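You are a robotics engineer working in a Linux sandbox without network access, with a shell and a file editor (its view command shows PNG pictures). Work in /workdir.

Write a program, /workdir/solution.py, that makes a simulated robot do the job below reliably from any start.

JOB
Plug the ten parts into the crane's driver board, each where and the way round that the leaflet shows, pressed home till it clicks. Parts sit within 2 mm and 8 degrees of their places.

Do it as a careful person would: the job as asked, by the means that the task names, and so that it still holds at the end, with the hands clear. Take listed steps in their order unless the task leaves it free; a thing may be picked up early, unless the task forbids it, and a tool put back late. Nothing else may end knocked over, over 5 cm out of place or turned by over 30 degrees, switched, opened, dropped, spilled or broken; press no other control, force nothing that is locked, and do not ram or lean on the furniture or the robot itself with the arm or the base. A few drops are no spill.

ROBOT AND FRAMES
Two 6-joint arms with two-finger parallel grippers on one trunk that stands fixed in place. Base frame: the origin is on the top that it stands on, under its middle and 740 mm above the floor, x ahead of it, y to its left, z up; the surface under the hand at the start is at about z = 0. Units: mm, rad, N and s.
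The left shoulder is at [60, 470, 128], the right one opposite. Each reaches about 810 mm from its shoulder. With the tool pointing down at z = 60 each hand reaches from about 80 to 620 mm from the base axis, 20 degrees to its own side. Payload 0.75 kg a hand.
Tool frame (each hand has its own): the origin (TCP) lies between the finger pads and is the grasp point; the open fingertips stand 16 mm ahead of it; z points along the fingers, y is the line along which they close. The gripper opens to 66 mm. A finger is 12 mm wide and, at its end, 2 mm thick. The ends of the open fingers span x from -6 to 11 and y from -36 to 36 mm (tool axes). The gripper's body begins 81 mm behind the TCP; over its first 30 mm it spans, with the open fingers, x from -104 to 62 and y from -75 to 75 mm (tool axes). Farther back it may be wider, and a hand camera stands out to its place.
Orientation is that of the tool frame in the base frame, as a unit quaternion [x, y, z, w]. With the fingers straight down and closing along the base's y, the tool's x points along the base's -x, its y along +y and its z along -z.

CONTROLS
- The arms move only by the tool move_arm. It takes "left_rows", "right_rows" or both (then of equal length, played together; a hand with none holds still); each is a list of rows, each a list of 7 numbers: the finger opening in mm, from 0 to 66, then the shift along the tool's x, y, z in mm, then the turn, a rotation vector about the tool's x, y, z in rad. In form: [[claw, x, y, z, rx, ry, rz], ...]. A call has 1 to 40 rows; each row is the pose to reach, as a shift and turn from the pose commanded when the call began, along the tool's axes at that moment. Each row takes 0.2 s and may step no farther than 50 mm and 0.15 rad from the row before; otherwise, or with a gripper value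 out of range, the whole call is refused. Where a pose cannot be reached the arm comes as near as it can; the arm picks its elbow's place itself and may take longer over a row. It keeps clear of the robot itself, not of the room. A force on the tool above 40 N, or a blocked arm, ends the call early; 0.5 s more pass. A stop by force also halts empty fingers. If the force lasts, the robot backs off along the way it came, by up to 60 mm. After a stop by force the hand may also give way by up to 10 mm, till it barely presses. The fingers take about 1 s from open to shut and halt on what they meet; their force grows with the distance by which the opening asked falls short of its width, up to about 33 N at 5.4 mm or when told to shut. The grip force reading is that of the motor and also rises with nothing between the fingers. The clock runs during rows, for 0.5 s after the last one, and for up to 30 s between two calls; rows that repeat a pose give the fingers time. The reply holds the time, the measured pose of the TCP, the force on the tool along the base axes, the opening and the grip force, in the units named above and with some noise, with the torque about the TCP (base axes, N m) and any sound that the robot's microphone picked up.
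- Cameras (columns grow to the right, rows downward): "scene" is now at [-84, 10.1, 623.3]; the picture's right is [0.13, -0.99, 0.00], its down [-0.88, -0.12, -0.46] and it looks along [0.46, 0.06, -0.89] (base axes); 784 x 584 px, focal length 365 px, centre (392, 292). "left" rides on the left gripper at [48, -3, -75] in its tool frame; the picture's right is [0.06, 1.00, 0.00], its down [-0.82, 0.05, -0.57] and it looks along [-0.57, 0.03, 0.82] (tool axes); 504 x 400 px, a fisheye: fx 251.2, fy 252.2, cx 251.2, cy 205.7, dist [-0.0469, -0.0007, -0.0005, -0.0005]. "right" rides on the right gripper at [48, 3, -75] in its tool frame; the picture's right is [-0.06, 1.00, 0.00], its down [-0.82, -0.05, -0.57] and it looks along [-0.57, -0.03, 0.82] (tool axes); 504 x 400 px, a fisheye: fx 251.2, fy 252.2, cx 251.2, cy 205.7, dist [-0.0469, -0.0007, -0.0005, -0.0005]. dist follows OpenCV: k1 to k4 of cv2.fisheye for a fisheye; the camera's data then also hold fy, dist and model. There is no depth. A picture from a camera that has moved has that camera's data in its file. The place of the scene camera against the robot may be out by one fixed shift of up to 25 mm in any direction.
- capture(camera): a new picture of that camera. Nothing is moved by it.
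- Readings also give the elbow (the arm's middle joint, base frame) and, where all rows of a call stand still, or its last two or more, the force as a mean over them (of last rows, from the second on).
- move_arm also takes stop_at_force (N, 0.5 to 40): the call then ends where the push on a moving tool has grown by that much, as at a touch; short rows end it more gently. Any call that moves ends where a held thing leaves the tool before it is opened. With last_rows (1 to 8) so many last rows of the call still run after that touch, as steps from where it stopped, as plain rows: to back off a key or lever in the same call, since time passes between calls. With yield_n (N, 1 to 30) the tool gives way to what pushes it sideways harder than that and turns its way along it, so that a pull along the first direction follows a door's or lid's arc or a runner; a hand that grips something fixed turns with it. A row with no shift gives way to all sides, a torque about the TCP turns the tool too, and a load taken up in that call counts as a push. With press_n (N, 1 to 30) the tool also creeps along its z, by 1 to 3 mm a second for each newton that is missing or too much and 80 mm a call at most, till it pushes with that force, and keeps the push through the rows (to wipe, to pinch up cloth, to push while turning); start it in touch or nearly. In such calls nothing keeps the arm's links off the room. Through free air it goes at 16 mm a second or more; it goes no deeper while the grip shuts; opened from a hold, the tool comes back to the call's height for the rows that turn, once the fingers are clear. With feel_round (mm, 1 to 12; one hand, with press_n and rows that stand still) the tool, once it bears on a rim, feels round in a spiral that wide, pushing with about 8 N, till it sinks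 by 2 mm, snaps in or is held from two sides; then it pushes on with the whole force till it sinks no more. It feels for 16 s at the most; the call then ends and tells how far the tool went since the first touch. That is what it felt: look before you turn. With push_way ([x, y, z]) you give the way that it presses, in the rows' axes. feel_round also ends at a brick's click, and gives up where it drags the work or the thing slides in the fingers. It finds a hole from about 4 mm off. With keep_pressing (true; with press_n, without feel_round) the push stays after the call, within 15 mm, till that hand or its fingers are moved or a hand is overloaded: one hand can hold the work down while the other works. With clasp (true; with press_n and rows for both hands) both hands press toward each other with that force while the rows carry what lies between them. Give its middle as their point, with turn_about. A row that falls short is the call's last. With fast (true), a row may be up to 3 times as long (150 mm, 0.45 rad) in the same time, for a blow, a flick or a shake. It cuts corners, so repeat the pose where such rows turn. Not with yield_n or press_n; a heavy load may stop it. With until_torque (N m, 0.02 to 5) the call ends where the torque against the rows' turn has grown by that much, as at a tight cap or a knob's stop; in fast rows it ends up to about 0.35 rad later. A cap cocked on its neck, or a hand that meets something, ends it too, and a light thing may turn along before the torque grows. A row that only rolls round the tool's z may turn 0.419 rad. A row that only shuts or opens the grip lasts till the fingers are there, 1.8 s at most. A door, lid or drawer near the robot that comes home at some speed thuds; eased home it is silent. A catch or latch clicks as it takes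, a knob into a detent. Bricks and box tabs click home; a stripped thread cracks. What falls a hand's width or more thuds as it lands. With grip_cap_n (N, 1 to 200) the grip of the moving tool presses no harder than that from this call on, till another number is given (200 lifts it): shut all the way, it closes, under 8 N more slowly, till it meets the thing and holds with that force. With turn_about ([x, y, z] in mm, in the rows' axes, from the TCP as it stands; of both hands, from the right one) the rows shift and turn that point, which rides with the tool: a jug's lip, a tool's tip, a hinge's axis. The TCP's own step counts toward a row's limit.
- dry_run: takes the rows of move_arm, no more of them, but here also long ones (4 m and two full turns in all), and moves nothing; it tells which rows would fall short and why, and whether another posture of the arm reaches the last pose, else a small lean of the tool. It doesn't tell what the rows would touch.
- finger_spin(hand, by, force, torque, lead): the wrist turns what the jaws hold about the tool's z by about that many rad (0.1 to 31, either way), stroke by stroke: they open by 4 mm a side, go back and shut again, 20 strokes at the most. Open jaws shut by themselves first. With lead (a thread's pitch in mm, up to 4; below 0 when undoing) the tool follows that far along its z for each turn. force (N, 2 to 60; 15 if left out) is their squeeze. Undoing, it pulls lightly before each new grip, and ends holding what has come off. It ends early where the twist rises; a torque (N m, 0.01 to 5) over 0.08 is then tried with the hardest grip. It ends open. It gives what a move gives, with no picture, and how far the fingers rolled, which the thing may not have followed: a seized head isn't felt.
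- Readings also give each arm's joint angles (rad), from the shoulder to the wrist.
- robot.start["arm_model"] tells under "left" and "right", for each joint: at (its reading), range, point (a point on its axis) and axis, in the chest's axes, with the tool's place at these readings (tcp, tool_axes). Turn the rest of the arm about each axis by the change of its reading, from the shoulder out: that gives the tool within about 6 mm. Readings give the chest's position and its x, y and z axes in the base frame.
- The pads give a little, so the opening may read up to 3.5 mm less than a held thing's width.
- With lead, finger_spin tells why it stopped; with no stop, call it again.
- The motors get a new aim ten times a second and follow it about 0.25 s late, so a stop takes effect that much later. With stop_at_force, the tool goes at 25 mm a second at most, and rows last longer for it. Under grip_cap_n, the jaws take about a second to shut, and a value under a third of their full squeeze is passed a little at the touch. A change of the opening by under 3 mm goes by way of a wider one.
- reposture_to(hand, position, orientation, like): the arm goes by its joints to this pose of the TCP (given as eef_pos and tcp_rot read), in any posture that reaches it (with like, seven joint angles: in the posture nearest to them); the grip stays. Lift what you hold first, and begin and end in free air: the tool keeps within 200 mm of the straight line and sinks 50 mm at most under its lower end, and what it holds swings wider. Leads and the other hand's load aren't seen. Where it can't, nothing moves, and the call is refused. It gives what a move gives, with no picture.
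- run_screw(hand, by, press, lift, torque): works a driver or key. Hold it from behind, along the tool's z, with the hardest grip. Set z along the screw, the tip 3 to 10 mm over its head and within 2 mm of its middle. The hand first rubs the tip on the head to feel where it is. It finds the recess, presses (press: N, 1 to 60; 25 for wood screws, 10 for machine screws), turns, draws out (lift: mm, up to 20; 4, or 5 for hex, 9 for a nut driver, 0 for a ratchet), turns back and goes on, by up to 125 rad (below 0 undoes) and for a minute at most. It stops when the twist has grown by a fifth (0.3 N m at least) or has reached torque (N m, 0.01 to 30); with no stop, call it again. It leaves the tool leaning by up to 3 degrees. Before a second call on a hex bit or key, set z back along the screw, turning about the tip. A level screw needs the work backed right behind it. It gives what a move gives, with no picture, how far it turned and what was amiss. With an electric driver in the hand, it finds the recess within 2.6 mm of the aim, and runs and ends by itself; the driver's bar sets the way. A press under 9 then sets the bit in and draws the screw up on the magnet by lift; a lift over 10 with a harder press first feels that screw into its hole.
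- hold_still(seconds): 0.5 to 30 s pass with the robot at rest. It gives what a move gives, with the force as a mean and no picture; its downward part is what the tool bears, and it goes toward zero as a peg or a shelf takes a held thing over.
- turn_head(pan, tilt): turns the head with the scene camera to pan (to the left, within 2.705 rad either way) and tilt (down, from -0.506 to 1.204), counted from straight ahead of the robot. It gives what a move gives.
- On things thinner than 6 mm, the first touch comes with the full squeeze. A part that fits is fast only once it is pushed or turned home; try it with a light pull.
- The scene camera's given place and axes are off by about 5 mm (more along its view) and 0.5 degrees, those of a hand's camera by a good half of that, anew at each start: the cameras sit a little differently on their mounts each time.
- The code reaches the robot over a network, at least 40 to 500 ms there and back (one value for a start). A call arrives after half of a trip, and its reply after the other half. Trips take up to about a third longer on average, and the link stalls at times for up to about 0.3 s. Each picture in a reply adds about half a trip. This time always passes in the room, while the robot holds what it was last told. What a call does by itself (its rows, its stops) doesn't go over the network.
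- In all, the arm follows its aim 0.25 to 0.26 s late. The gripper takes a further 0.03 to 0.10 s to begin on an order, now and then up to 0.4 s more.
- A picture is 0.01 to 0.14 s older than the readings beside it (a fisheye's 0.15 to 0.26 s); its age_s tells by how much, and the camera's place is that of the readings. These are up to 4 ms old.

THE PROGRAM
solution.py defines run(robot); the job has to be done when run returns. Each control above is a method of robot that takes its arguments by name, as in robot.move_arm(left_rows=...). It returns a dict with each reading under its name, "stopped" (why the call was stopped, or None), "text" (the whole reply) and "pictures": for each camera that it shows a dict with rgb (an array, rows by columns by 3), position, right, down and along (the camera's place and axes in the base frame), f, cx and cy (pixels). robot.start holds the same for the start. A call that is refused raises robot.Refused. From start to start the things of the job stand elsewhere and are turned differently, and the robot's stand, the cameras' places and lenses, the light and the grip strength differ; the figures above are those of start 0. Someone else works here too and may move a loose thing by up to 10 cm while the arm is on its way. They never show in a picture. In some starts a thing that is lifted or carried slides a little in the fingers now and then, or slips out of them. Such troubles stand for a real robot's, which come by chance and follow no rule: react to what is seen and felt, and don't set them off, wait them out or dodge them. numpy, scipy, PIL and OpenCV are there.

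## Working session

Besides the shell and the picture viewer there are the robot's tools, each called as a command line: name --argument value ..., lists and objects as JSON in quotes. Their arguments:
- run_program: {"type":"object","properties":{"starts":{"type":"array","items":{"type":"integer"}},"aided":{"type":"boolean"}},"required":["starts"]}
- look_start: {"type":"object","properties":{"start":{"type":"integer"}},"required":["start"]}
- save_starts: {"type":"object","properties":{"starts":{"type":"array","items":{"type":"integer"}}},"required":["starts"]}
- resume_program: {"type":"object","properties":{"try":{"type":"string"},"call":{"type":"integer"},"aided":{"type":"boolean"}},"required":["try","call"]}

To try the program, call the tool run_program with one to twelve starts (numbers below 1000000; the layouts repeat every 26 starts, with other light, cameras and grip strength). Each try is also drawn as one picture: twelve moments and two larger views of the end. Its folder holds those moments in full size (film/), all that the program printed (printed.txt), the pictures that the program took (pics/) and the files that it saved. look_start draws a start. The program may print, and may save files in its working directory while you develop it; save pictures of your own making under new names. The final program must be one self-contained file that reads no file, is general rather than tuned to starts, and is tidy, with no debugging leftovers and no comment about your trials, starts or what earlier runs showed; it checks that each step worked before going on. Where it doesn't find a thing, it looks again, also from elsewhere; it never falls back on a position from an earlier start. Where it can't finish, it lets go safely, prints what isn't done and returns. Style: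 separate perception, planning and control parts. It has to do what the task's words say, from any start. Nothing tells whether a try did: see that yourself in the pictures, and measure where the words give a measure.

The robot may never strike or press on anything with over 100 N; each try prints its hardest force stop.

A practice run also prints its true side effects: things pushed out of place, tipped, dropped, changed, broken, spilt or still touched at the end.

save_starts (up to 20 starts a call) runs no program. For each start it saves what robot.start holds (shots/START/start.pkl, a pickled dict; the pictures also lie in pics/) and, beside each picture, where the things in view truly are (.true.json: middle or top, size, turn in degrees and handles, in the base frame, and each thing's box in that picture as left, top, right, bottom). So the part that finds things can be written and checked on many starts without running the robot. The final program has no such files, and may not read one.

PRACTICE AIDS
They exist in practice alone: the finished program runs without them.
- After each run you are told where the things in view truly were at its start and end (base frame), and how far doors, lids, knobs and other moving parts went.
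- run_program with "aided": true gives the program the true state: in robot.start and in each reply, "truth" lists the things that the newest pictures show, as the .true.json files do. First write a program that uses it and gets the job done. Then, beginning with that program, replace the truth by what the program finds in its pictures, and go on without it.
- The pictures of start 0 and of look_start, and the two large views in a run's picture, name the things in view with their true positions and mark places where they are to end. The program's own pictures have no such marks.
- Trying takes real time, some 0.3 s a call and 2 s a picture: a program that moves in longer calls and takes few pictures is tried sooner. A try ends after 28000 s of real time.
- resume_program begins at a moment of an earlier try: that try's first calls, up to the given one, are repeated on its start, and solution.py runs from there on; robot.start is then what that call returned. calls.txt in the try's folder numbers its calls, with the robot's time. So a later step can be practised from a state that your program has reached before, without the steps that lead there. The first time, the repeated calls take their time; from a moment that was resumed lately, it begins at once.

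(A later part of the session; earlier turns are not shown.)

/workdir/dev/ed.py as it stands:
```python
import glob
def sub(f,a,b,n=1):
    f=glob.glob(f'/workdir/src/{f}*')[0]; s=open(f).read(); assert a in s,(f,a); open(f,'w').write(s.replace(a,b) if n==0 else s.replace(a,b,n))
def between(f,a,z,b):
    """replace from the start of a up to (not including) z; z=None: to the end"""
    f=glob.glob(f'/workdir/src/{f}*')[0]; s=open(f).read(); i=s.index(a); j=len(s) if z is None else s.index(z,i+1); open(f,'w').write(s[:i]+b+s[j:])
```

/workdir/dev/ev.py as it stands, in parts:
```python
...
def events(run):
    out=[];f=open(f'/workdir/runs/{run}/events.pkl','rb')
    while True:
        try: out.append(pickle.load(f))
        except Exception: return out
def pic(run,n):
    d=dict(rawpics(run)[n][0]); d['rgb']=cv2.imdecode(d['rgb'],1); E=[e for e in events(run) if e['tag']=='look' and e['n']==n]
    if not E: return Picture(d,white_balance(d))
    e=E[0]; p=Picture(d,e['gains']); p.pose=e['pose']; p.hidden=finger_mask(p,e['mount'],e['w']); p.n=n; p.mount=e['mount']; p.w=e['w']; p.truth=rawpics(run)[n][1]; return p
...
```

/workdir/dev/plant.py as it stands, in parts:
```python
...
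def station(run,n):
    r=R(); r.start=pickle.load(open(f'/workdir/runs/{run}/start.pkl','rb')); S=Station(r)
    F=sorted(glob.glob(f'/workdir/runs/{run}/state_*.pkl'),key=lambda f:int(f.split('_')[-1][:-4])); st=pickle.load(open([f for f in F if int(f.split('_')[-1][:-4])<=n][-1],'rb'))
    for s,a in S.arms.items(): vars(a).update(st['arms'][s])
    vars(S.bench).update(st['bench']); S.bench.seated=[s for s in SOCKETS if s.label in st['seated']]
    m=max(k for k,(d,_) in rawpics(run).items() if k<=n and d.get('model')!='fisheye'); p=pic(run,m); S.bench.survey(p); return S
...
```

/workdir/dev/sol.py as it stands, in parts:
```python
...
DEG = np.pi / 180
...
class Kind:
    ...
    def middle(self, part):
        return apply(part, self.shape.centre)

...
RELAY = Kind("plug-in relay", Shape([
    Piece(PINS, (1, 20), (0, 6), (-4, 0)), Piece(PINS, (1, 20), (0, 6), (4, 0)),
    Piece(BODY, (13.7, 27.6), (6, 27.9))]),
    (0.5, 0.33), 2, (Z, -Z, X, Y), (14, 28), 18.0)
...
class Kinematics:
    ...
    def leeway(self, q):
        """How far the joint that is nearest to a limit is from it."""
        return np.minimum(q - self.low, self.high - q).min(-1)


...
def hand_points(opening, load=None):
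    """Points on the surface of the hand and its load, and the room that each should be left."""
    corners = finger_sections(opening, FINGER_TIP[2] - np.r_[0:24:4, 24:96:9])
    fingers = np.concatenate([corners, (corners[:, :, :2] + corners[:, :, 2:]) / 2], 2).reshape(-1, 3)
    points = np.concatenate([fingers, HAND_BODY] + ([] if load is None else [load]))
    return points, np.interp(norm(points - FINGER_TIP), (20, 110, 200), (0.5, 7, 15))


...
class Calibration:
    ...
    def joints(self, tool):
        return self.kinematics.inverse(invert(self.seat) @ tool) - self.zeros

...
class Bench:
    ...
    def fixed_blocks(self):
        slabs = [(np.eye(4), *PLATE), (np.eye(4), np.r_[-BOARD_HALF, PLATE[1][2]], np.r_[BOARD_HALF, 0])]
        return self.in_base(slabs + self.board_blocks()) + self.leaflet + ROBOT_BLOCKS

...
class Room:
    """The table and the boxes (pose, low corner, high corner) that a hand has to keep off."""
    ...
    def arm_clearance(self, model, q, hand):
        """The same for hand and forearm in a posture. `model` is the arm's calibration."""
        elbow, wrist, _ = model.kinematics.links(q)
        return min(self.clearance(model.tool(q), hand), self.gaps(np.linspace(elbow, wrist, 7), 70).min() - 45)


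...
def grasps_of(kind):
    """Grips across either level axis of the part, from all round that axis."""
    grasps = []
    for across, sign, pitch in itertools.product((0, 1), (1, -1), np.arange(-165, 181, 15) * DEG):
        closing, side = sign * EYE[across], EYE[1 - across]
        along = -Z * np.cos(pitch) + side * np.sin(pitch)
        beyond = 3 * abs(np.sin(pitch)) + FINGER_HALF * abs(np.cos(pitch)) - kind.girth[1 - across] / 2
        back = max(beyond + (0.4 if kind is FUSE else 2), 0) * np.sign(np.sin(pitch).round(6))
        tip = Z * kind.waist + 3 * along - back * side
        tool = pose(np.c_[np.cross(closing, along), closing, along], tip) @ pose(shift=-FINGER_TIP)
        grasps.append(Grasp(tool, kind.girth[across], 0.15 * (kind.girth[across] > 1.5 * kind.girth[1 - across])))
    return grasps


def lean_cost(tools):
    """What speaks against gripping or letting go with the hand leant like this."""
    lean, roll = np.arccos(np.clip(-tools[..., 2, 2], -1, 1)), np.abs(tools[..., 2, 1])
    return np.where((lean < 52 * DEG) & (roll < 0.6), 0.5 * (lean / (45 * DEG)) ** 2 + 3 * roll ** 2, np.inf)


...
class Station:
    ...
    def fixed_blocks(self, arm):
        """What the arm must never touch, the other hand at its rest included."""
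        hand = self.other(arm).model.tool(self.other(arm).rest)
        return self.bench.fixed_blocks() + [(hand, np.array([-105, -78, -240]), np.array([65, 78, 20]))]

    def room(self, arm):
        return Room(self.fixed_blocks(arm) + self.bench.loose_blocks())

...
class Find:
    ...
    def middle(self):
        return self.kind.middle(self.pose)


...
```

```bash
cd /workdir && cat > /tmp/e.py <<'E'
from ed import *
sub('31','''    grasps = []
    for across, sign, pitch in itertools.product((0, 1), (1, -1), np.arange(-165, 181, 15) * DEG):''','''    grasps, pitches = [], np.add.outer((-90, 0, 90, 180), (-40, -27, -14, 0, 14, 27, 40)).ravel() * DEG
    for across, sign, pitch in itertools.product((0, 1), (1, -1), pitches):''')
E
./py /tmp/e.py; ./py dev/plant.py '016_*'; W=170 ./tr 016_start4 37 75 | awk 'NR<30'; cat > /tmp/h.py <<'E'
from plant import *
run='016_start16'; ex=[e for e in events(run) if e['tag']=='examine' and 446<e['n']<470][0]; S=station(run,ex['n']); a=S.arms['right']; room=Room(S.fixed_blocks(a)); print(RELAY.middle(ex['part']),S.bench.leaflet)
for g in grasps_of(RELAY):
    t=ex['part']@g.tool
    if np.isfinite(lean_cost(t)):
        q=a.model.joints(t); l=a.kinematics.leeway(q)
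        if l>-.1: print(g.width,t[:3,2],t[:3,0],q,round(l,2),round(room.arm_clearance(a.model,q,hand_points(g.opening)),1))
cv2.imwrite('/tmp/a.png',np.hstack([pic(run,n).rgb for n in ex['views'][:2]])[...,::-1])
E
./py /tmp/h.py
```

```text
016_start15 SPEED 2 0.4s ('right', array([270.,  20.,  15.]), array([0., 1., 0.])) 5.8168804017527656
016_start16 K2 2 0.3s None inf
016_start18 HOIST 5 0.4s ('left', array([308.,  26.,  17.]), array([1., 0., 0.])) 5.6506606083254685
016_start3 HOIST 6 0.4s ('right', array([186., -38.,  11.]), array([1., 0., 0.])) 4.580011634890483
016_start3 5 V 4 0.3s ('right', array([216.,  20.,  10.]), array([-0.,  0.,  1.])) 3.810430080729615
016_start4 CPU 2 0.3s ('left', array([274., 287.,  29.]), array([0., 0., 1.])) 1.9610806755712842
016_start4 HOIST 2 0.3s ('right', array([344., -20.,  14.]), array([ 0., -1.,  0.])) 4.553405294388494
7 0.33533109937395367
37 71s cal right 38 0.32
37 71s ===== CPU cpu 7
40 76s dry [91 -3.0 74] every row is in reach
43 81s dry [88 -37.9 79] every row is in reach
46 91s examine processor module left [70 -36.0 8.0] [71 -27.0 8.6] [-0.00 -0.00 1.00] 0.71 0.36
47 91s dry [70 -23.2 20.3] left hand would fall short: row 12 (row 12: the arm would meet the robot's body; short by 3.0 mm and
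49 102s dry [70 -23.2 20.3] every row is in reach
50 102s dry [70 -23.2 65] every row is in reach
50 102s plan right [322 30.0 15.1] [-0.00 0.00 1.00] w 44 along [0.00 -0.26 -0.97] [-0.25 -0.07 -0.97]
51 102s dry [84 -37.5 80] every row is in reach
54 107s dry [78 -59 75] every row is in reach
57 117s examine processor module right [69 -29.0 8.6] [70 -27.1 8.8] [0.00 0.00 1.00] 0.77 0.24
58 117s dry [69 -23.1 20.4] right hand would fall short: row 3, 4, 5, 6, 7, 8, 9, 10, 11, 12 (row 3: the arm would meet the robo
59 117s dry [72 -22.5 18.7] right hand would fall short: row 3, 4, 5, 6, 7, 8, 9, 10, 11, 12 (row 3: the arm would meet the robo
60 117s dry [70 -23.0 20.1] right hand would fall short: row 3, 4, 5, 6, 7, 8, 9, 10, 11, 12 (row 3: the arm would meet the robo
61 117s dry [66 -32.5 18.6] right hand would fall short: row 11, 12 (row 11: the arm would meet the robot's body; short by 2.0 m
62 117s dry [65 -30.7 20.0] right hand would fall short: row 7, 8, 9, 10, 11, 12 (row 7: the arm would meet the robot's body; sh
62 117s PRINT CPU: no hand can get at the processor module
67 130s dry [92 -2.94 74] every row is in reach
70 135s dry [88 -37.9 79] every row is in reach
73 145s examine processor module left [70 -36.0 8.0] [72 -27.1 8.7] [-0.00 0.00 1.00] 0.68 0.37
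74 145s dry [70 -23.3 20.4] left hand would fall short: row 12 (row 12: the arm would meet the robot's body; short by 3.0 mm and
[ 622.52 -115.59   15.76] [(array([[  0.84,   0.05,   0.54, 495.21],
       [ -0.04,   1.  ,  -0.03, -25.95],
       [ -0.54,   0.  ,   0.84,   0.  ],
       [  0.  ,   0.  ,   0.  ,   1.  ]]), array([  0.  , -20.19,   0.  ]), array([ 40. , 392.4, 330. ]))]
28 [ 0.45  0.06 -0.89] [-0.88 -0.12 -0.46] [ 0.64  1.07  0.54 -0.27  1.12  0.5 ] -0.07 -19.0
28 [ 0.64  0.09 -0.77] [-0.76 -0.11 -0.64] [ 0.68  0.88  0.99 -0.55  0.71  0.78] 0.26 -14.6
28 [ 0.76  0.1  -0.64] [-0.64 -0.09 -0.77] [ 0.7   0.83  1.18 -0.96  0.53  1.18] 0.23 -9.0
28 [ 0.45  0.06 -0.89] [0.88 0.12 0.46] [ 0.65  1.03  0.63 -0.28  1.08 -2.62] 0.01 -17.8
28 [ 0.64  0.09 -0.77] [0.76 0.11 0.64] [ 0.68  0.87  1.03 -0.57  0.69 -2.34] 0.27 -13.6
28 [ 0.76  0.1  -0.64] [0.64 0.09 0.77] [ 0.71  0.83  1.21 -0.99  0.52 -1.92] 0.22 -11.4
```

View /tmp/a.png

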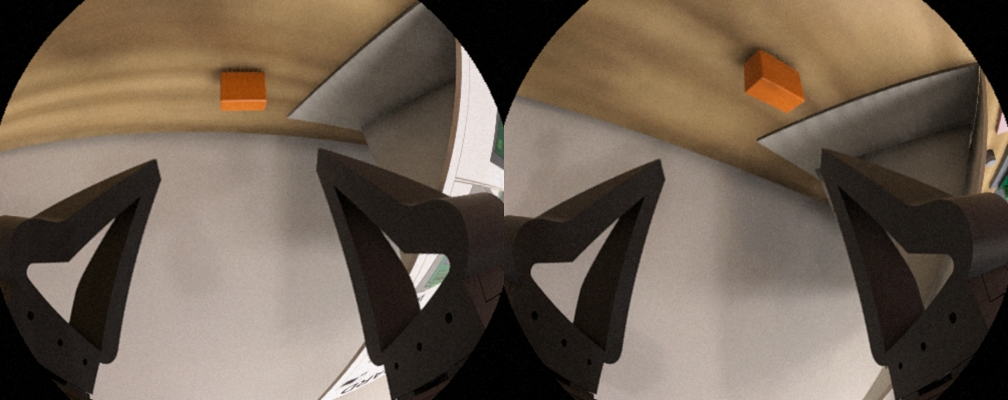

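```bash
cd /workdir && wc -l src/*.py && cat mk && cat src/00_head.py src/10_shapes.py src/11_board_model.py
```

```text
   124 src/00_head.py
   185 src/10_shapes.py
    89 src/11_board_model.py
    49 src/12_arm_model.py
    39 src/13_hand_model.py
    85 src/20_picture.py
   169 src/21_table.py
   113 src/22_board.py
    97 src/23_calibration.py
   324 src/24_parts.py
   122 src/25_bench.py
   109 src/30_room.py
   167 src/31_route.py
   184 src/40_arm.py
   123 src/41_handling.py
    79 src/42_seek.py
    85 src/43_pick.py
    94 src/44_plug.py
   110 src/45_job.py
  2347 total
#!/bin/bash
# ./mk "only=['CPU'],resume='012'"  -> dev solution.py ; ./mk final -> the real one
cd /workdir
if [ "$1" = final ]; then python3 dev/build.py final; else python3 dev/build.py
printf 'import sys; sys.path.insert(0,"/workdir/dev")\nimport harness\ndef run(robot): harness.run(robot,%s)\n' "$1" > solution.py; fi
python3 -c "import sys;sys.path.insert(0,'dev');import sol"
"""Plug the ten parts into the crane's driver board, in the leaflet's order.

The file has five parts:
  geometry     small helpers for poses
  models       the shapes of the parts, the board and the hand, and the arm's kinematics
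  perception   finding the board, the parts and the fingers in pictures; calibration
  planning     clearance checks, grasps, and regrasps for parts that lie the wrong way
  control      arm motion, picking, placing, plugging, and the job as a whole
Lengths are in mm and angles in rad. A pose is a 4 x 4 matrix; `a_in_b` maps a's points to b.
"""
import base64
import contextlib
import itertools
import re
import zlib
from dataclasses import dataclass

import cv2
import numpy as np
from scipy.spatial.transform import Rotation

cv2.setNumThreads(1)

# ======================================================================================
# Geometry
# ======================================================================================

DEG = np.pi / 180
EYE = np.eye(3)
X, Y, Z = EYE
HALF_TURN = np.diag([-1.0, -1.0, 1.0, 1.0])


def rot(vector):
    """The rotation matrix of a rotation vector."""
    return cv2.Rodrigues(np.asarray(vector, float))[0]


def rots(axis, angles):
    """The rotation matrices of an array of angles about one axis."""
    angles, along = np.asarray(angles)[..., None, None], np.outer(axis, axis)
    return along + np.cos(angles) * (EYE - along) + np.sin(angles) * (rot(axis * np.pi / 2) - along)


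def rotvec(matrix):
    return Rotation.from_matrix(matrix[:3, :3]).as_rotvec()


def turn_angle(a, b):
    """The angle between the orientations of two poses or rotation matrices."""
    return np.arccos(np.clip((np.sum(a[:3, :3] * b[:3, :3]) - 1) / 2, -1, 1))


def pose(turn=EYE, shift=(0, 0, 0)):
    out = np.eye(4)
    out[:3, :3], out[:3, 3] = turn, shift
    return out


def invert(frame):
    return pose(frame[:3, :3].T, -frame[:3, :3].T @ frame[:3, 3])


def apply(frame, points):
    return np.asarray(points) @ frame[:3, :3].T + frame[:3, 3]


def shifted(frame, shift):
    return pose(frame[:3, :3], frame[:3, 3] + shift)


def turned(frame, turn, about):
    """A pose turned about a point, both given in the outer frame."""
    return pose(turn, about - turn @ about) @ frame


def nudge(step):
    """The pose of a six-vector: shift, then rotation vector."""
    return pose(rot(step[3:6]), step[:3])


def difference(a, b):
    """The six-vector that takes pose a to pose b, in a's axes."""
    step = invert(a) @ b
    return np.r_[step[:3, 3], rotvec(step)]


def norm(vectors):
    return np.sqrt(np.sum(np.square(vectors), -1))


def unit(vectors):
    return vectors / (norm(vectors)[..., None] + 1e-12)


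def swing(a, b):
    """The least rotation that takes direction a to direction b."""
    axis = np.cross(a, b)
    if norm(axis) < 1e-6:
        axis = 1e-9 * np.cross(a, EYE[np.argmin(np.abs(a))])
    return rot(axis / norm(axis) * np.arctan2(norm(axis), a @ b))


def heading(vectors):
    return np.arctan2(vectors[..., 1], vectors[..., 0])


def wrap(angle):
    return (angle + np.pi) % (2 * np.pi) - np.pi


def box_corners(low, high):
    return np.array(list(itertools.product(*zip(low, high))), float)


def box_distance(points, low, high):
    """Signed distance from points to an axis-aligned box."""
    beyond = np.maximum(low - points, points - high)
    return norm(np.maximum(beyond, 0)) + np.minimum(beyond.max(-1), 0)


def peak_offset(before, at, after):
    """Where between its neighbours a sampled maximum lies."""
    return np.clip(0.5 * (before - after) / np.minimum(before - 2 * at + after, -1e-9), -1, 1)


def hidden_by(points, eye, lows, highs):
    """Which points have one of the axis-aligned boxes between them and the eye."""
    rate = 1 / (eye - points + 1e-9).T[:, None]
    first = (np.transpose(lows)[..., None] - points.T[:, None]) * rate
    second = (np.transpose(highs)[..., None] - points.T[:, None]) * rate
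    enter = np.maximum(np.minimum(first, second).max(0), 0)
    leave = np.minimum(np.maximum(first, second).min(0), 1)
    return np.any(enter < leave, 0)


# ======================================================================================
# Models
# ======================================================================================

# ---- The parts (z up from the tips of the pins, x and y as the board's when plugged in) ----

AIR, BODY, RIBS, DARK, METAL, PINS, TAB = range(7)  # how a piece looks; BODY is the part's own colour


class Piece:
    """A box or an upright cylinder. One with no thickness is a mark on another's face."""

    def __init__(self, look, size, heights, at=(0, 0), round_=False):
        self.look = look
        self.low = np.r_[np.subtract(at, np.divide(size, 2)), heights[0]]
        self.high = np.r_[np.add(at, np.divide(size, 2)), heights[1]]
        self.round = round_
        self.flat = bool(np.any(self.low == self.high))
        self.facing = None
        if round_:
            angles = np.linspace(0, 2 * np.pi, 12 if size[0] < 8 else 36, endpoint=False)
            ring = np.c_[np.cos(angles), np.sin(angles)]
        else:
            ring = np.array([(1, 1), (-1, 1), (-1, -1), (1, -1)])
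        self.ring = at + ring * size / 2
        self.corners = np.array([(*xy, z) for z in heights for xy in self.ring])

    def edges(self):
        """Each edge as its ends, and for both faces at it their normal and their extent."""
        bottom, top = np.split(self.corners, 2)
        rise = top[0] - bottom[0]
        for i in range(len(top)):
            side, before = top[i] - top[i - 1], top[i - 1] - top[i - 2]
            out = unit(np.cross(side, Z))
            inward = -out * (self.high - self.low)
            yield top[i - 1], top[i], Z, out, inward, -rise, False
            if rise[2] > 0:
                yield bottom[i - 1], bottom[i], -Z, out, inward, rise, False
                yield bottom[i - 1], top[i - 1], unit(np.cross(before, Z)), out, -before, side, self.round


class Shape:
    """A part's pieces, with points along their edges for fitting it to pictures."""

    def __init__(self, pieces, seam=None, spacing=1.2):
        """At the height `seam` two pieces meet without a clear edge."""
        self.pieces = pieces
        self.solids = [p for p in pieces if not p.flat]
        self.corners = np.concatenate([p.corners for p in self.solids])
        self.low, self.high = self.corners.min(0), self.corners.max(0)
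        self.centre = (self.low + self.high) / 2
        self.radius = norm(self.corners - self.centre).max()
        self.levels = sorted({p.low[2] for p in self.solids})
        rows = []
        for index, piece in enumerate(pieces):
            if piece.flat:
                piece.facing = (piece.low == piece.high) * np.sign(piece.low - self.centre)
            for a, b, *faces, smooth in piece.edges() if piece.look != PINS else ():
                if piece.flat:
                    faces = [piece.facing, 0 * Z, 0 * Z, 0 * Z]
                count = int(round(norm(b - a) / spacing + 0.3 * piece.round))
                for share in (np.arange(count) + 0.5) / max(count, 1):
                    rows.append(np.r_[a + share * (b - a), unit(b - a), np.ravel(faces), smooth, index])
        rows = np.array([row for row in rows if row[2] != seam])
        rows = rows[np.unique(rows[:, :3].round(3), axis=0, return_index=True)[1]]
        self.points, self.along = rows[:, :3], rows[:, 3:6]
        self.normals, self.extents = rows[:, 6:12].reshape(-1, 2, 3), rows[:, 12:18].reshape(-1, 2, 3)
        self.smooth, self.owner = rows[:, 18] > 0, rows[:, 19].astype(int)
        boxes = [p for p in self.solids if p.look != PINS and not p.round]
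        self.blocks = (np.reshape([p.low + 0.02 for p in boxes], (-1, 3)),
                       np.reshape([p.high - 0.02 for p in boxes], (-1, 3)))

    def visible_edges(self, eye):
        """The edge points seen from the eye, and which of their two faces are."""
        front = np.einsum("nfk,nk->nf", self.normals, eye - self.points) > 0
        index = np.flatnonzero(front.any(1) & ~(self.smooth & front.all(1)))
        index = index[~hidden_by(self.points[index], eye, *self.blocks)]
        return index, front[index]

    def far_to_near(self, eye):
        level = np.searchsorted(self.levels, eye[2]) - 1
        solids = sorted(self.solids, reverse=True, key=lambda p: (
            abs(self.levels.index(p.low[2]) - level), np.hypot(*(p.low + p.high - 2 * eye)[:2])))
        return solids + [p for p in self.pieces if p.flat and p.facing @ (eye - p.low) > 0]


def module_pieces(size, pin_row, *on_top):
    length, offset = pin_row
    return [Piece(PINS, (length, 1), (0, 6.2), (0, -offset)), Piece(PINS, (length, 1), (0, 6.2), (0, offset)),
            Piece(DARK, np.subtract(size, 1), (6.2, 11.8)), Piece(BODY, size, (11.8, 14)), *on_top]


def plug_pieces(poles):
    pieces = [Piece(BODY, (5.08 * poles - 0.2, 9.7), (0, 5.8)), Piece(BODY, (5.08 * poles + 2.7, 13.7), (5.8, 20.7))]
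    for x in 5.08 * (np.arange(poles) - (poles - 1) / 2):
        pieces.append(Piece(METAL, (3.5, 3.5), (21.3, 21.3), (x, 0), round_=True))
        pieces += [Piece(DARK, (3.4, 0), (9.8, 14.2), (x, y)) for y in (-7, 7)]
    return pieces


@dataclass(eq=False)
class Kind:
    """A sort of part."""
    name: str
    shape: Shape
    tint: tuple  # of its body, see tint()
    turns: int  # in how many ways round it looks and fits the same
    ups: tuple  # its axes that may point up when it lies about
    girth: tuple  # its widths along x and y where it is gripped
    waist: float  # the height at which it is gripped

    def middle(self, part):
        return apply(part, self.shape.centre)

    def bottom(self, part):
        return apply(part, self.shape.corners)[:, 2].min()

    def block(self, part):
        return part, self.shape.low, self.shape.high

    def lying(self, up, yaw, place):
        """Its pose when it lies with that axis up on a point of the floor."""
        part = pose(rot(Z * yaw) @ swing(up, Z), place) @ pose(shift=-self.shape.centre)
        return shifted(part, Z * (place[2] - self.bottom(part)))

    def slants(self):
        """Its directions, some 25 degrees apart, that may point up when it leans on something."""
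        ups = list(self.ups)
        for up in unit(np.array(list(itertools.product((0, 1, -1, 0.45, -0.45), repeat=3))[1:])):
            if max(np.max(ups @ same[:3, :3] @ up) for same in self.alike(np.eye(4))) < np.cos(20 * DEG):
                ups.append(up)
        return ups[len(self.ups):]

    def alike(self, part):
        """The poses that cannot be told from this one."""
        return [part @ pose(rot(Z * 2 * np.pi * turn / self.turns)) for turn in range(self.turns)]

    def apart(self, part, other):
        """The angle by which two of its poses differ."""
        return min(turn_angle(same, other) for same in self.alike(part))


ANY_SIDE = (Z, -Z, X, -X, Y, -Y)
PROCESSOR = Kind("processor module", Shape(module_pieces(
    (44, 20), (38, 7.62), Piece(METAL, (7.5, 7.6), (14, 18.2), (-18.7, 0)),
    Piece(DARK, (9, 9), (14, 15.2), (2.5, 0)), Piece(METAL, (4.1, 4.1), (14, 15.7), (15, 0)))),
    (-0.3, -0.45), 1, ANY_SIDE, (44, 20), 11.3)
AMPLIFIER = Kind("amplifier module", Shape(module_pieces(
    (22, 17), (18, 6.35), Piece(METAL, (12, 12.1), (14, 23.3), (-3, 0)),
    Piece(METAL, (4.8, 5.6), (14, 17.5), (7.5, 0)))),
    (0.72, 0.0), 1, ANY_SIDE, (22, 17), 11.3)
DISPLAY = Kind("display module", Shape(module_pieces(
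    (38, 26), (20, 10.16), Piece(DARK, (33.8, 15.8), (14, 16.5), (0, -3)),
    Piece(TAB, (16.1, 5), (14, 16.5), (0, 9.5)))),
    (0.35, -0.62), 1, ANY_SIDE, (38, 26), 11.3)
FUSE = Kind("flat fuse", Shape([
    Piece(METAL, (5.1, 0.7), (0, 5.9), (-4.9, 0)), Piece(METAL, (5.1, 0.7), (0, 5.9), (4.9, 0)),
    Piece(BODY, (18.6, 4.7), (5.9, 18.9))]),
    (0.2, 0.65), 2, (Y, -Z, X), (19, 5), 12.6)
SHORT_PLUG = Kind("short terminal plug", Shape(plug_pieces(2)),
                  (-0.62, 0.5), 2, (Z, -Z, X, Y), (13.2, 14), 13.5)
LONG_PLUG = Kind("long terminal plug", Shape(plug_pieces(5)),
                 (-0.62, 0.5), 2, (Z, -Z, X, Y), (28.4, 14), 13.5)
RELAY = Kind("plug-in relay", Shape([
    Piece(PINS, (1, 20), (0, 6), (-4, 0)), Piece(PINS, (1, 20), (0, 6), (4, 0)),
    Piece(BODY, (13.7, 27.6), (6, 27.9))]),
    (0.5, 0.33), 2, (Z, -Z, X, Y), (14, 28), 18.0)
KNOB = Kind("speed knob", Shape([
    Piece(RIBS, (18.6, 18.6), (0, 10), round_=True), Piece(METAL, (17.7, 17.7), (10, 15.8), round_=True),
    Piece(BODY, (17.7, 17.7), (15.8, 15.8), round_=True), Piece(BODY, (18.6, 18.6), (0, 0), round_=True),
    Piece(DARK, (6.6, 6.6), (0, 0), round_=True)], seam=10),
    (0.02, -0.02), 12, (Z, -Z, X), (19, 19), 8.0)
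KINDS = (PROCESSOR, AMPLIFIER, DISPLAY, FUSE, SHORT_PLUG, LONG_PLUG, RELAY, KNOB)


# ---- The board (x along its print, z up from the printed face) -------------------------

BOARD_TOP = 19.0  # over the table
BOARD_HALF = np.array([95.0, 60.0])
PLATE = (np.array([-110.0, -75.0, -BOARD_TOP]), np.array([110.0, 75.0, -10.0]))
PRINT_SCALE = 4  # pixels per mm
PRINTED_WORDS = (  # one bit per pixel, deflated
    "eNrtnb9uG7kWxg+XF+EWC3PLLQxzH2HLFIa4j3IfwaULYTiCCpV6BD9KKKhwue3tQq2KlKGRIjRC8eyhNrb+BQvM7MxF"
    "ivMzUlCOPw0PPx6SMwMSgGEYhmEYhmEYhmEYhmEYhmEYhmEYhmEYhmEYhmEYhmEY5rshy6KwBShg2+HVBS7oB2GL3oUx"
    "5Nc4R/SICdMIwcFtFojRIY4jvylQMLniMJ/+RuYB5F1AIGWbDZbT31CLy1b/S3kTXUuRseQfPLt69DLog51k/fopYCeD"
    "6WKjpcAXiWd/KLEVSfujcgGPM+xkMFKluKwRqYHDmamoV6hw/D/bZ9xg7Na2mDUZ84+22DPrUG2sPIiJrLzDiB2Dj0lh"
    "cI+h0WdWcR7MLB538GAxNt3kFSaJ0W6Tk2cXRrVRm6MaNSIabG1HZ2IWu2QC4sOZvCkg41GNLCQKo/Ed5XGWbhX12/dn"
    "1iEtkY/kjZ9SVXXsGHvM0ytJ9V5cODOCK8cebuQWVUfjoynXEqJCefaHgrKQKcethCLiI3aKDvnt75hTcji7LrKSxhP5"
    "FUU/D5fvQOFxjtMhywHlbXscMJFkKjCgPJnwONKZujgl7qHU39hQu+4rt+Tid9itaf+xQwewR3nuhlysqfcNNOZX4x/3"
    "ojdQ3bvolpL/aZyPIE87KTXtbCh5cBFEhNEwpP3bePLCA8MwzHfPZFC132/Oym7AVCja/5r2tOyGHCTC3em0NtzZIReZ"
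    "d3f6ZHi8iyYP2ZDxdEC2NPMdUJ7k0tmywww5Iidaj56W9YC3P2gifXM+sR5QXhXQ5+UB5WkWrdrT8pDyAr30J+UwpDyk"
    "KE6Mn6MecoJ0fytOnDm91WFA+WsNJzdrbrUeMulcSX+yZLlSjzigvKL16HGw34jPOKR14O7sNuITDtm2cNGPBA/ZDMMw"
    "DMMwDMMw/18kwtfHPZKWfCYonO2Xfna//vt7Veii6nsHTaHHDBO4l/VRls0aV5jfCu9SfSTqinqAu/rCQNtX/gkRbDsR"
    "a0xgUeEGsdBiudQnc64+SJ5iMX0faCnMWJ+S29lmL7/AiIhton8Kk8UtholD3fclFonZYTTRhIQA5sM6gdPoMy6DTMUs"
    "njHeWFCh9JTPV3aedNJxSvI6CKqCxNA4GWWyerbbJWNaGW0/eZFBr7Kin4lrQUXIYGYUFQdJJv3om9LopRex702oXGte"
    "H3da4+uLOw60z9laaESW22AboxcBUt+bUA3I1EhyO7VfK9DbP1XIEwqIEUV8SZbU1xka1VPegqjvwPjqwQguGZzvitba"
    "6xZhR186X68oWMuezjQtVPlosRq/PnNeYVEfF0H5/dtDC/8Uar/qKU9BddgiXXU1/v6Jc/26dZTBeos4Dy66orHnLTQV"
    "qDN56pjvUvW22ZLxKQ/5RG4J5h2uoo2WulhPeRkpItT79TLX93PUc+27rQtTkVTUDxioU5Dxn1Nf4/9g6strj+tSu47Y"
    "kfEXwVA/SoKMv4pTlXQr0rRnznT6jw0ll88bpFYWbSmgZ1FHcj80eh3SRGZyZep7397ih9DY+ZfoyHziuVCgfVZJPWew"
    "y02YkP8pgFPVs9tq/BTMA+yieSTrIBpch4lIglIyNUrUum0E5okMfXNmjOoRJvd6TQOLo4wfgqZc4fYZ/149ekufauh7"
    "c5c8Jzz85xfh9xdMXexX2V7v359C/4tYeV2Hmd6vHZjX6zK5vr9n49dUfXiTQfZM9wzDMAzDMAzDMAzDMAzDMAzDMAzD"
    "MAzDMAzDMAzDMAzDMAzDMAzDMAzDMAzDMAzD/HtUCyKNJ2/qPh6y67aurp7a8/vFx1MA/b9DUbZgipzjuut+I7jBrb+/"
    "/HgBGsPbl6Lw1wbnHzB03RCkbtcTbi8//uAVpsn1i3y4qfucYDAdr96lqYs3l/KfgvITe/VSTvphlrBuZ9NR/seJzZen"
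    "SbmnKIN+t3wpNxrb7Ap03VFjAjemXO7yYWMSUR6OnrJL9NZi23VHDQN6WaS/tOEU6uFfL99r6gZLDzbBfVf5ekrPRZVV"
    "acD5w/kumppVv18g3HaT1y2FYHZRZVF3m4ru1eZ0DVF9XKHvuP++CgI/h8veTnEx3r7aXJJt5OdgYse9XkQUdPGX+884"
    "9DoctqsSyRbxJcrUdYum8nOB3HxDPqqgDkcDJYMiJShd91ByOIVvnADkKBhR7l7lpwp9bn5zXY1vcEL/Lj62iKssDtW6"
    "lVvMFl3XE2wUXp0c93QwesQ4fU0XN2JTdybDtmPOrwlZXsqrbJJN129eyxDr7mrYdjQ+WPjmaRJvz8PwsylCYvvTWOOV"
    "THWPLoZhGOZ7Yz9GjHG27X70Sm5T9BOOdHgcTdsQlzvMI8ovMuI48rLKz7PFcYIvqvwKzWCnAF7McetM6P1YbVvPtk3u"
    "I460lKYZG80KP+XxrPMxmycso8nPio4jOhNGNP5+9bVFHMn4gH+CqRv8jpQxradJrR1N/is/AcMwDMMwDDMkfwGZSmby")
WORD_PATCHES = [(62, 28), (74, 28), (-76, 26), (-41, 26), (26, 18), (-6, 18), (-76, 4), (-63, 4),
                (-49, 4), (-36, 4), (-22, 4), (-8, 4), (17, -44), (27, -44), (-60, -44),
                (-12, -44), (48, -52)]
PRINTED_DOTS = [
    (15.39, 53.87), (38.84, 52.27), (-27.20, 49.92), (11.01, 48.49), (39.97, 48.22),
    (7.55, 32.83), (-51.81, 25.21), (-56.47, 24.70), (5.08, 20.08), (-77.78, 19.46),
    (-40.18, 17.80), (-85.37, 16.14), (-13.70, 14.65), (12.06, 12.18), (-29.60, 9.57),
    (28.65, 8.43), (-53.85, -3.72), (20.18, -6.76), (-31.15, -10.21), (-29.81, -17.83),
    (42.37, -21.97), (-28.58, -30.27), (-33.08, -31.63)]


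@dataclass(eq=False)
class Socket:
    """A place on the board. The socket is a block of that size, with its mouth on top."""
    label: str
    kind: Kind
    at: tuple
    size: tuple
    mouth: float = 7.0
    depth: float = 6.0

    def seat(self, lift=0.0):
        """The pose on the board of a part that is home, or so far above."""
        return pose(shift=(*self.at, self.mouth - self.depth + lift))

    def block(self):
        half = np.divide(self.size, 2)
        return pose(shift=(*self.at, 0)), np.r_[-half, 0], np.r_[half, self.mouth]


SOCKETS = (  # in the leaflet's order
    Socket("CPU", PROCESSOR, (-60, -28), (42.4, 20.4)),
    Socket("SLEW", AMPLIFIER, (-12, -28), (22, 18)),
    Socket("HOIST", AMPLIFIER, (22, -28), (22, 18)),
    Socket("display", DISPLAY, (66, 0), (24.4, 25.6)),
    Socket("FUSE", FUSE, (-42, 42), (20, 7.5)),
    Socket("5 V", SHORT_PLUG, (-76, 42), (14.2, 14.2)),
    Socket("SERVOS", LONG_PLUG, (68, 44), (29.4, 14.2)),
    Socket("K1", RELAY, (-6, 36), (13.2, 24.4)),
    Socket("K2", RELAY, (26, 36), (13.2, 24.4)),
    Socket("SPEED", KNOB, (68, -42), (6, 6), 16.5, 9.5))


# ---- Other things on the table ---------------------------------------------------------

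MAT_HALF, MAT_TOP = np.array([115.0, 110.0]), 6.0
LEAFLET_LEAN = 33 * DEG
WOOD_CHROMA = np.array([0.205, 0.34])  # see chroma()
ROBOT_BLOCKS = [(pose(rot(Z * turn), (x, y, 0)), np.array([-long, -short, 0]), np.array([long, short, height]))
                for x, y, long, short, height in ((0, 0, 30, 18, 700), (0, 0, 52, 32, 10),
                                                  (60, 470, 125, 80, 30), (60, -470, 125, 80, 30),
                                                  (60, 470, 75, 50, 160), (60, -470, 75, 50, 160))
                for turn in (0, np.pi / 2)]
```

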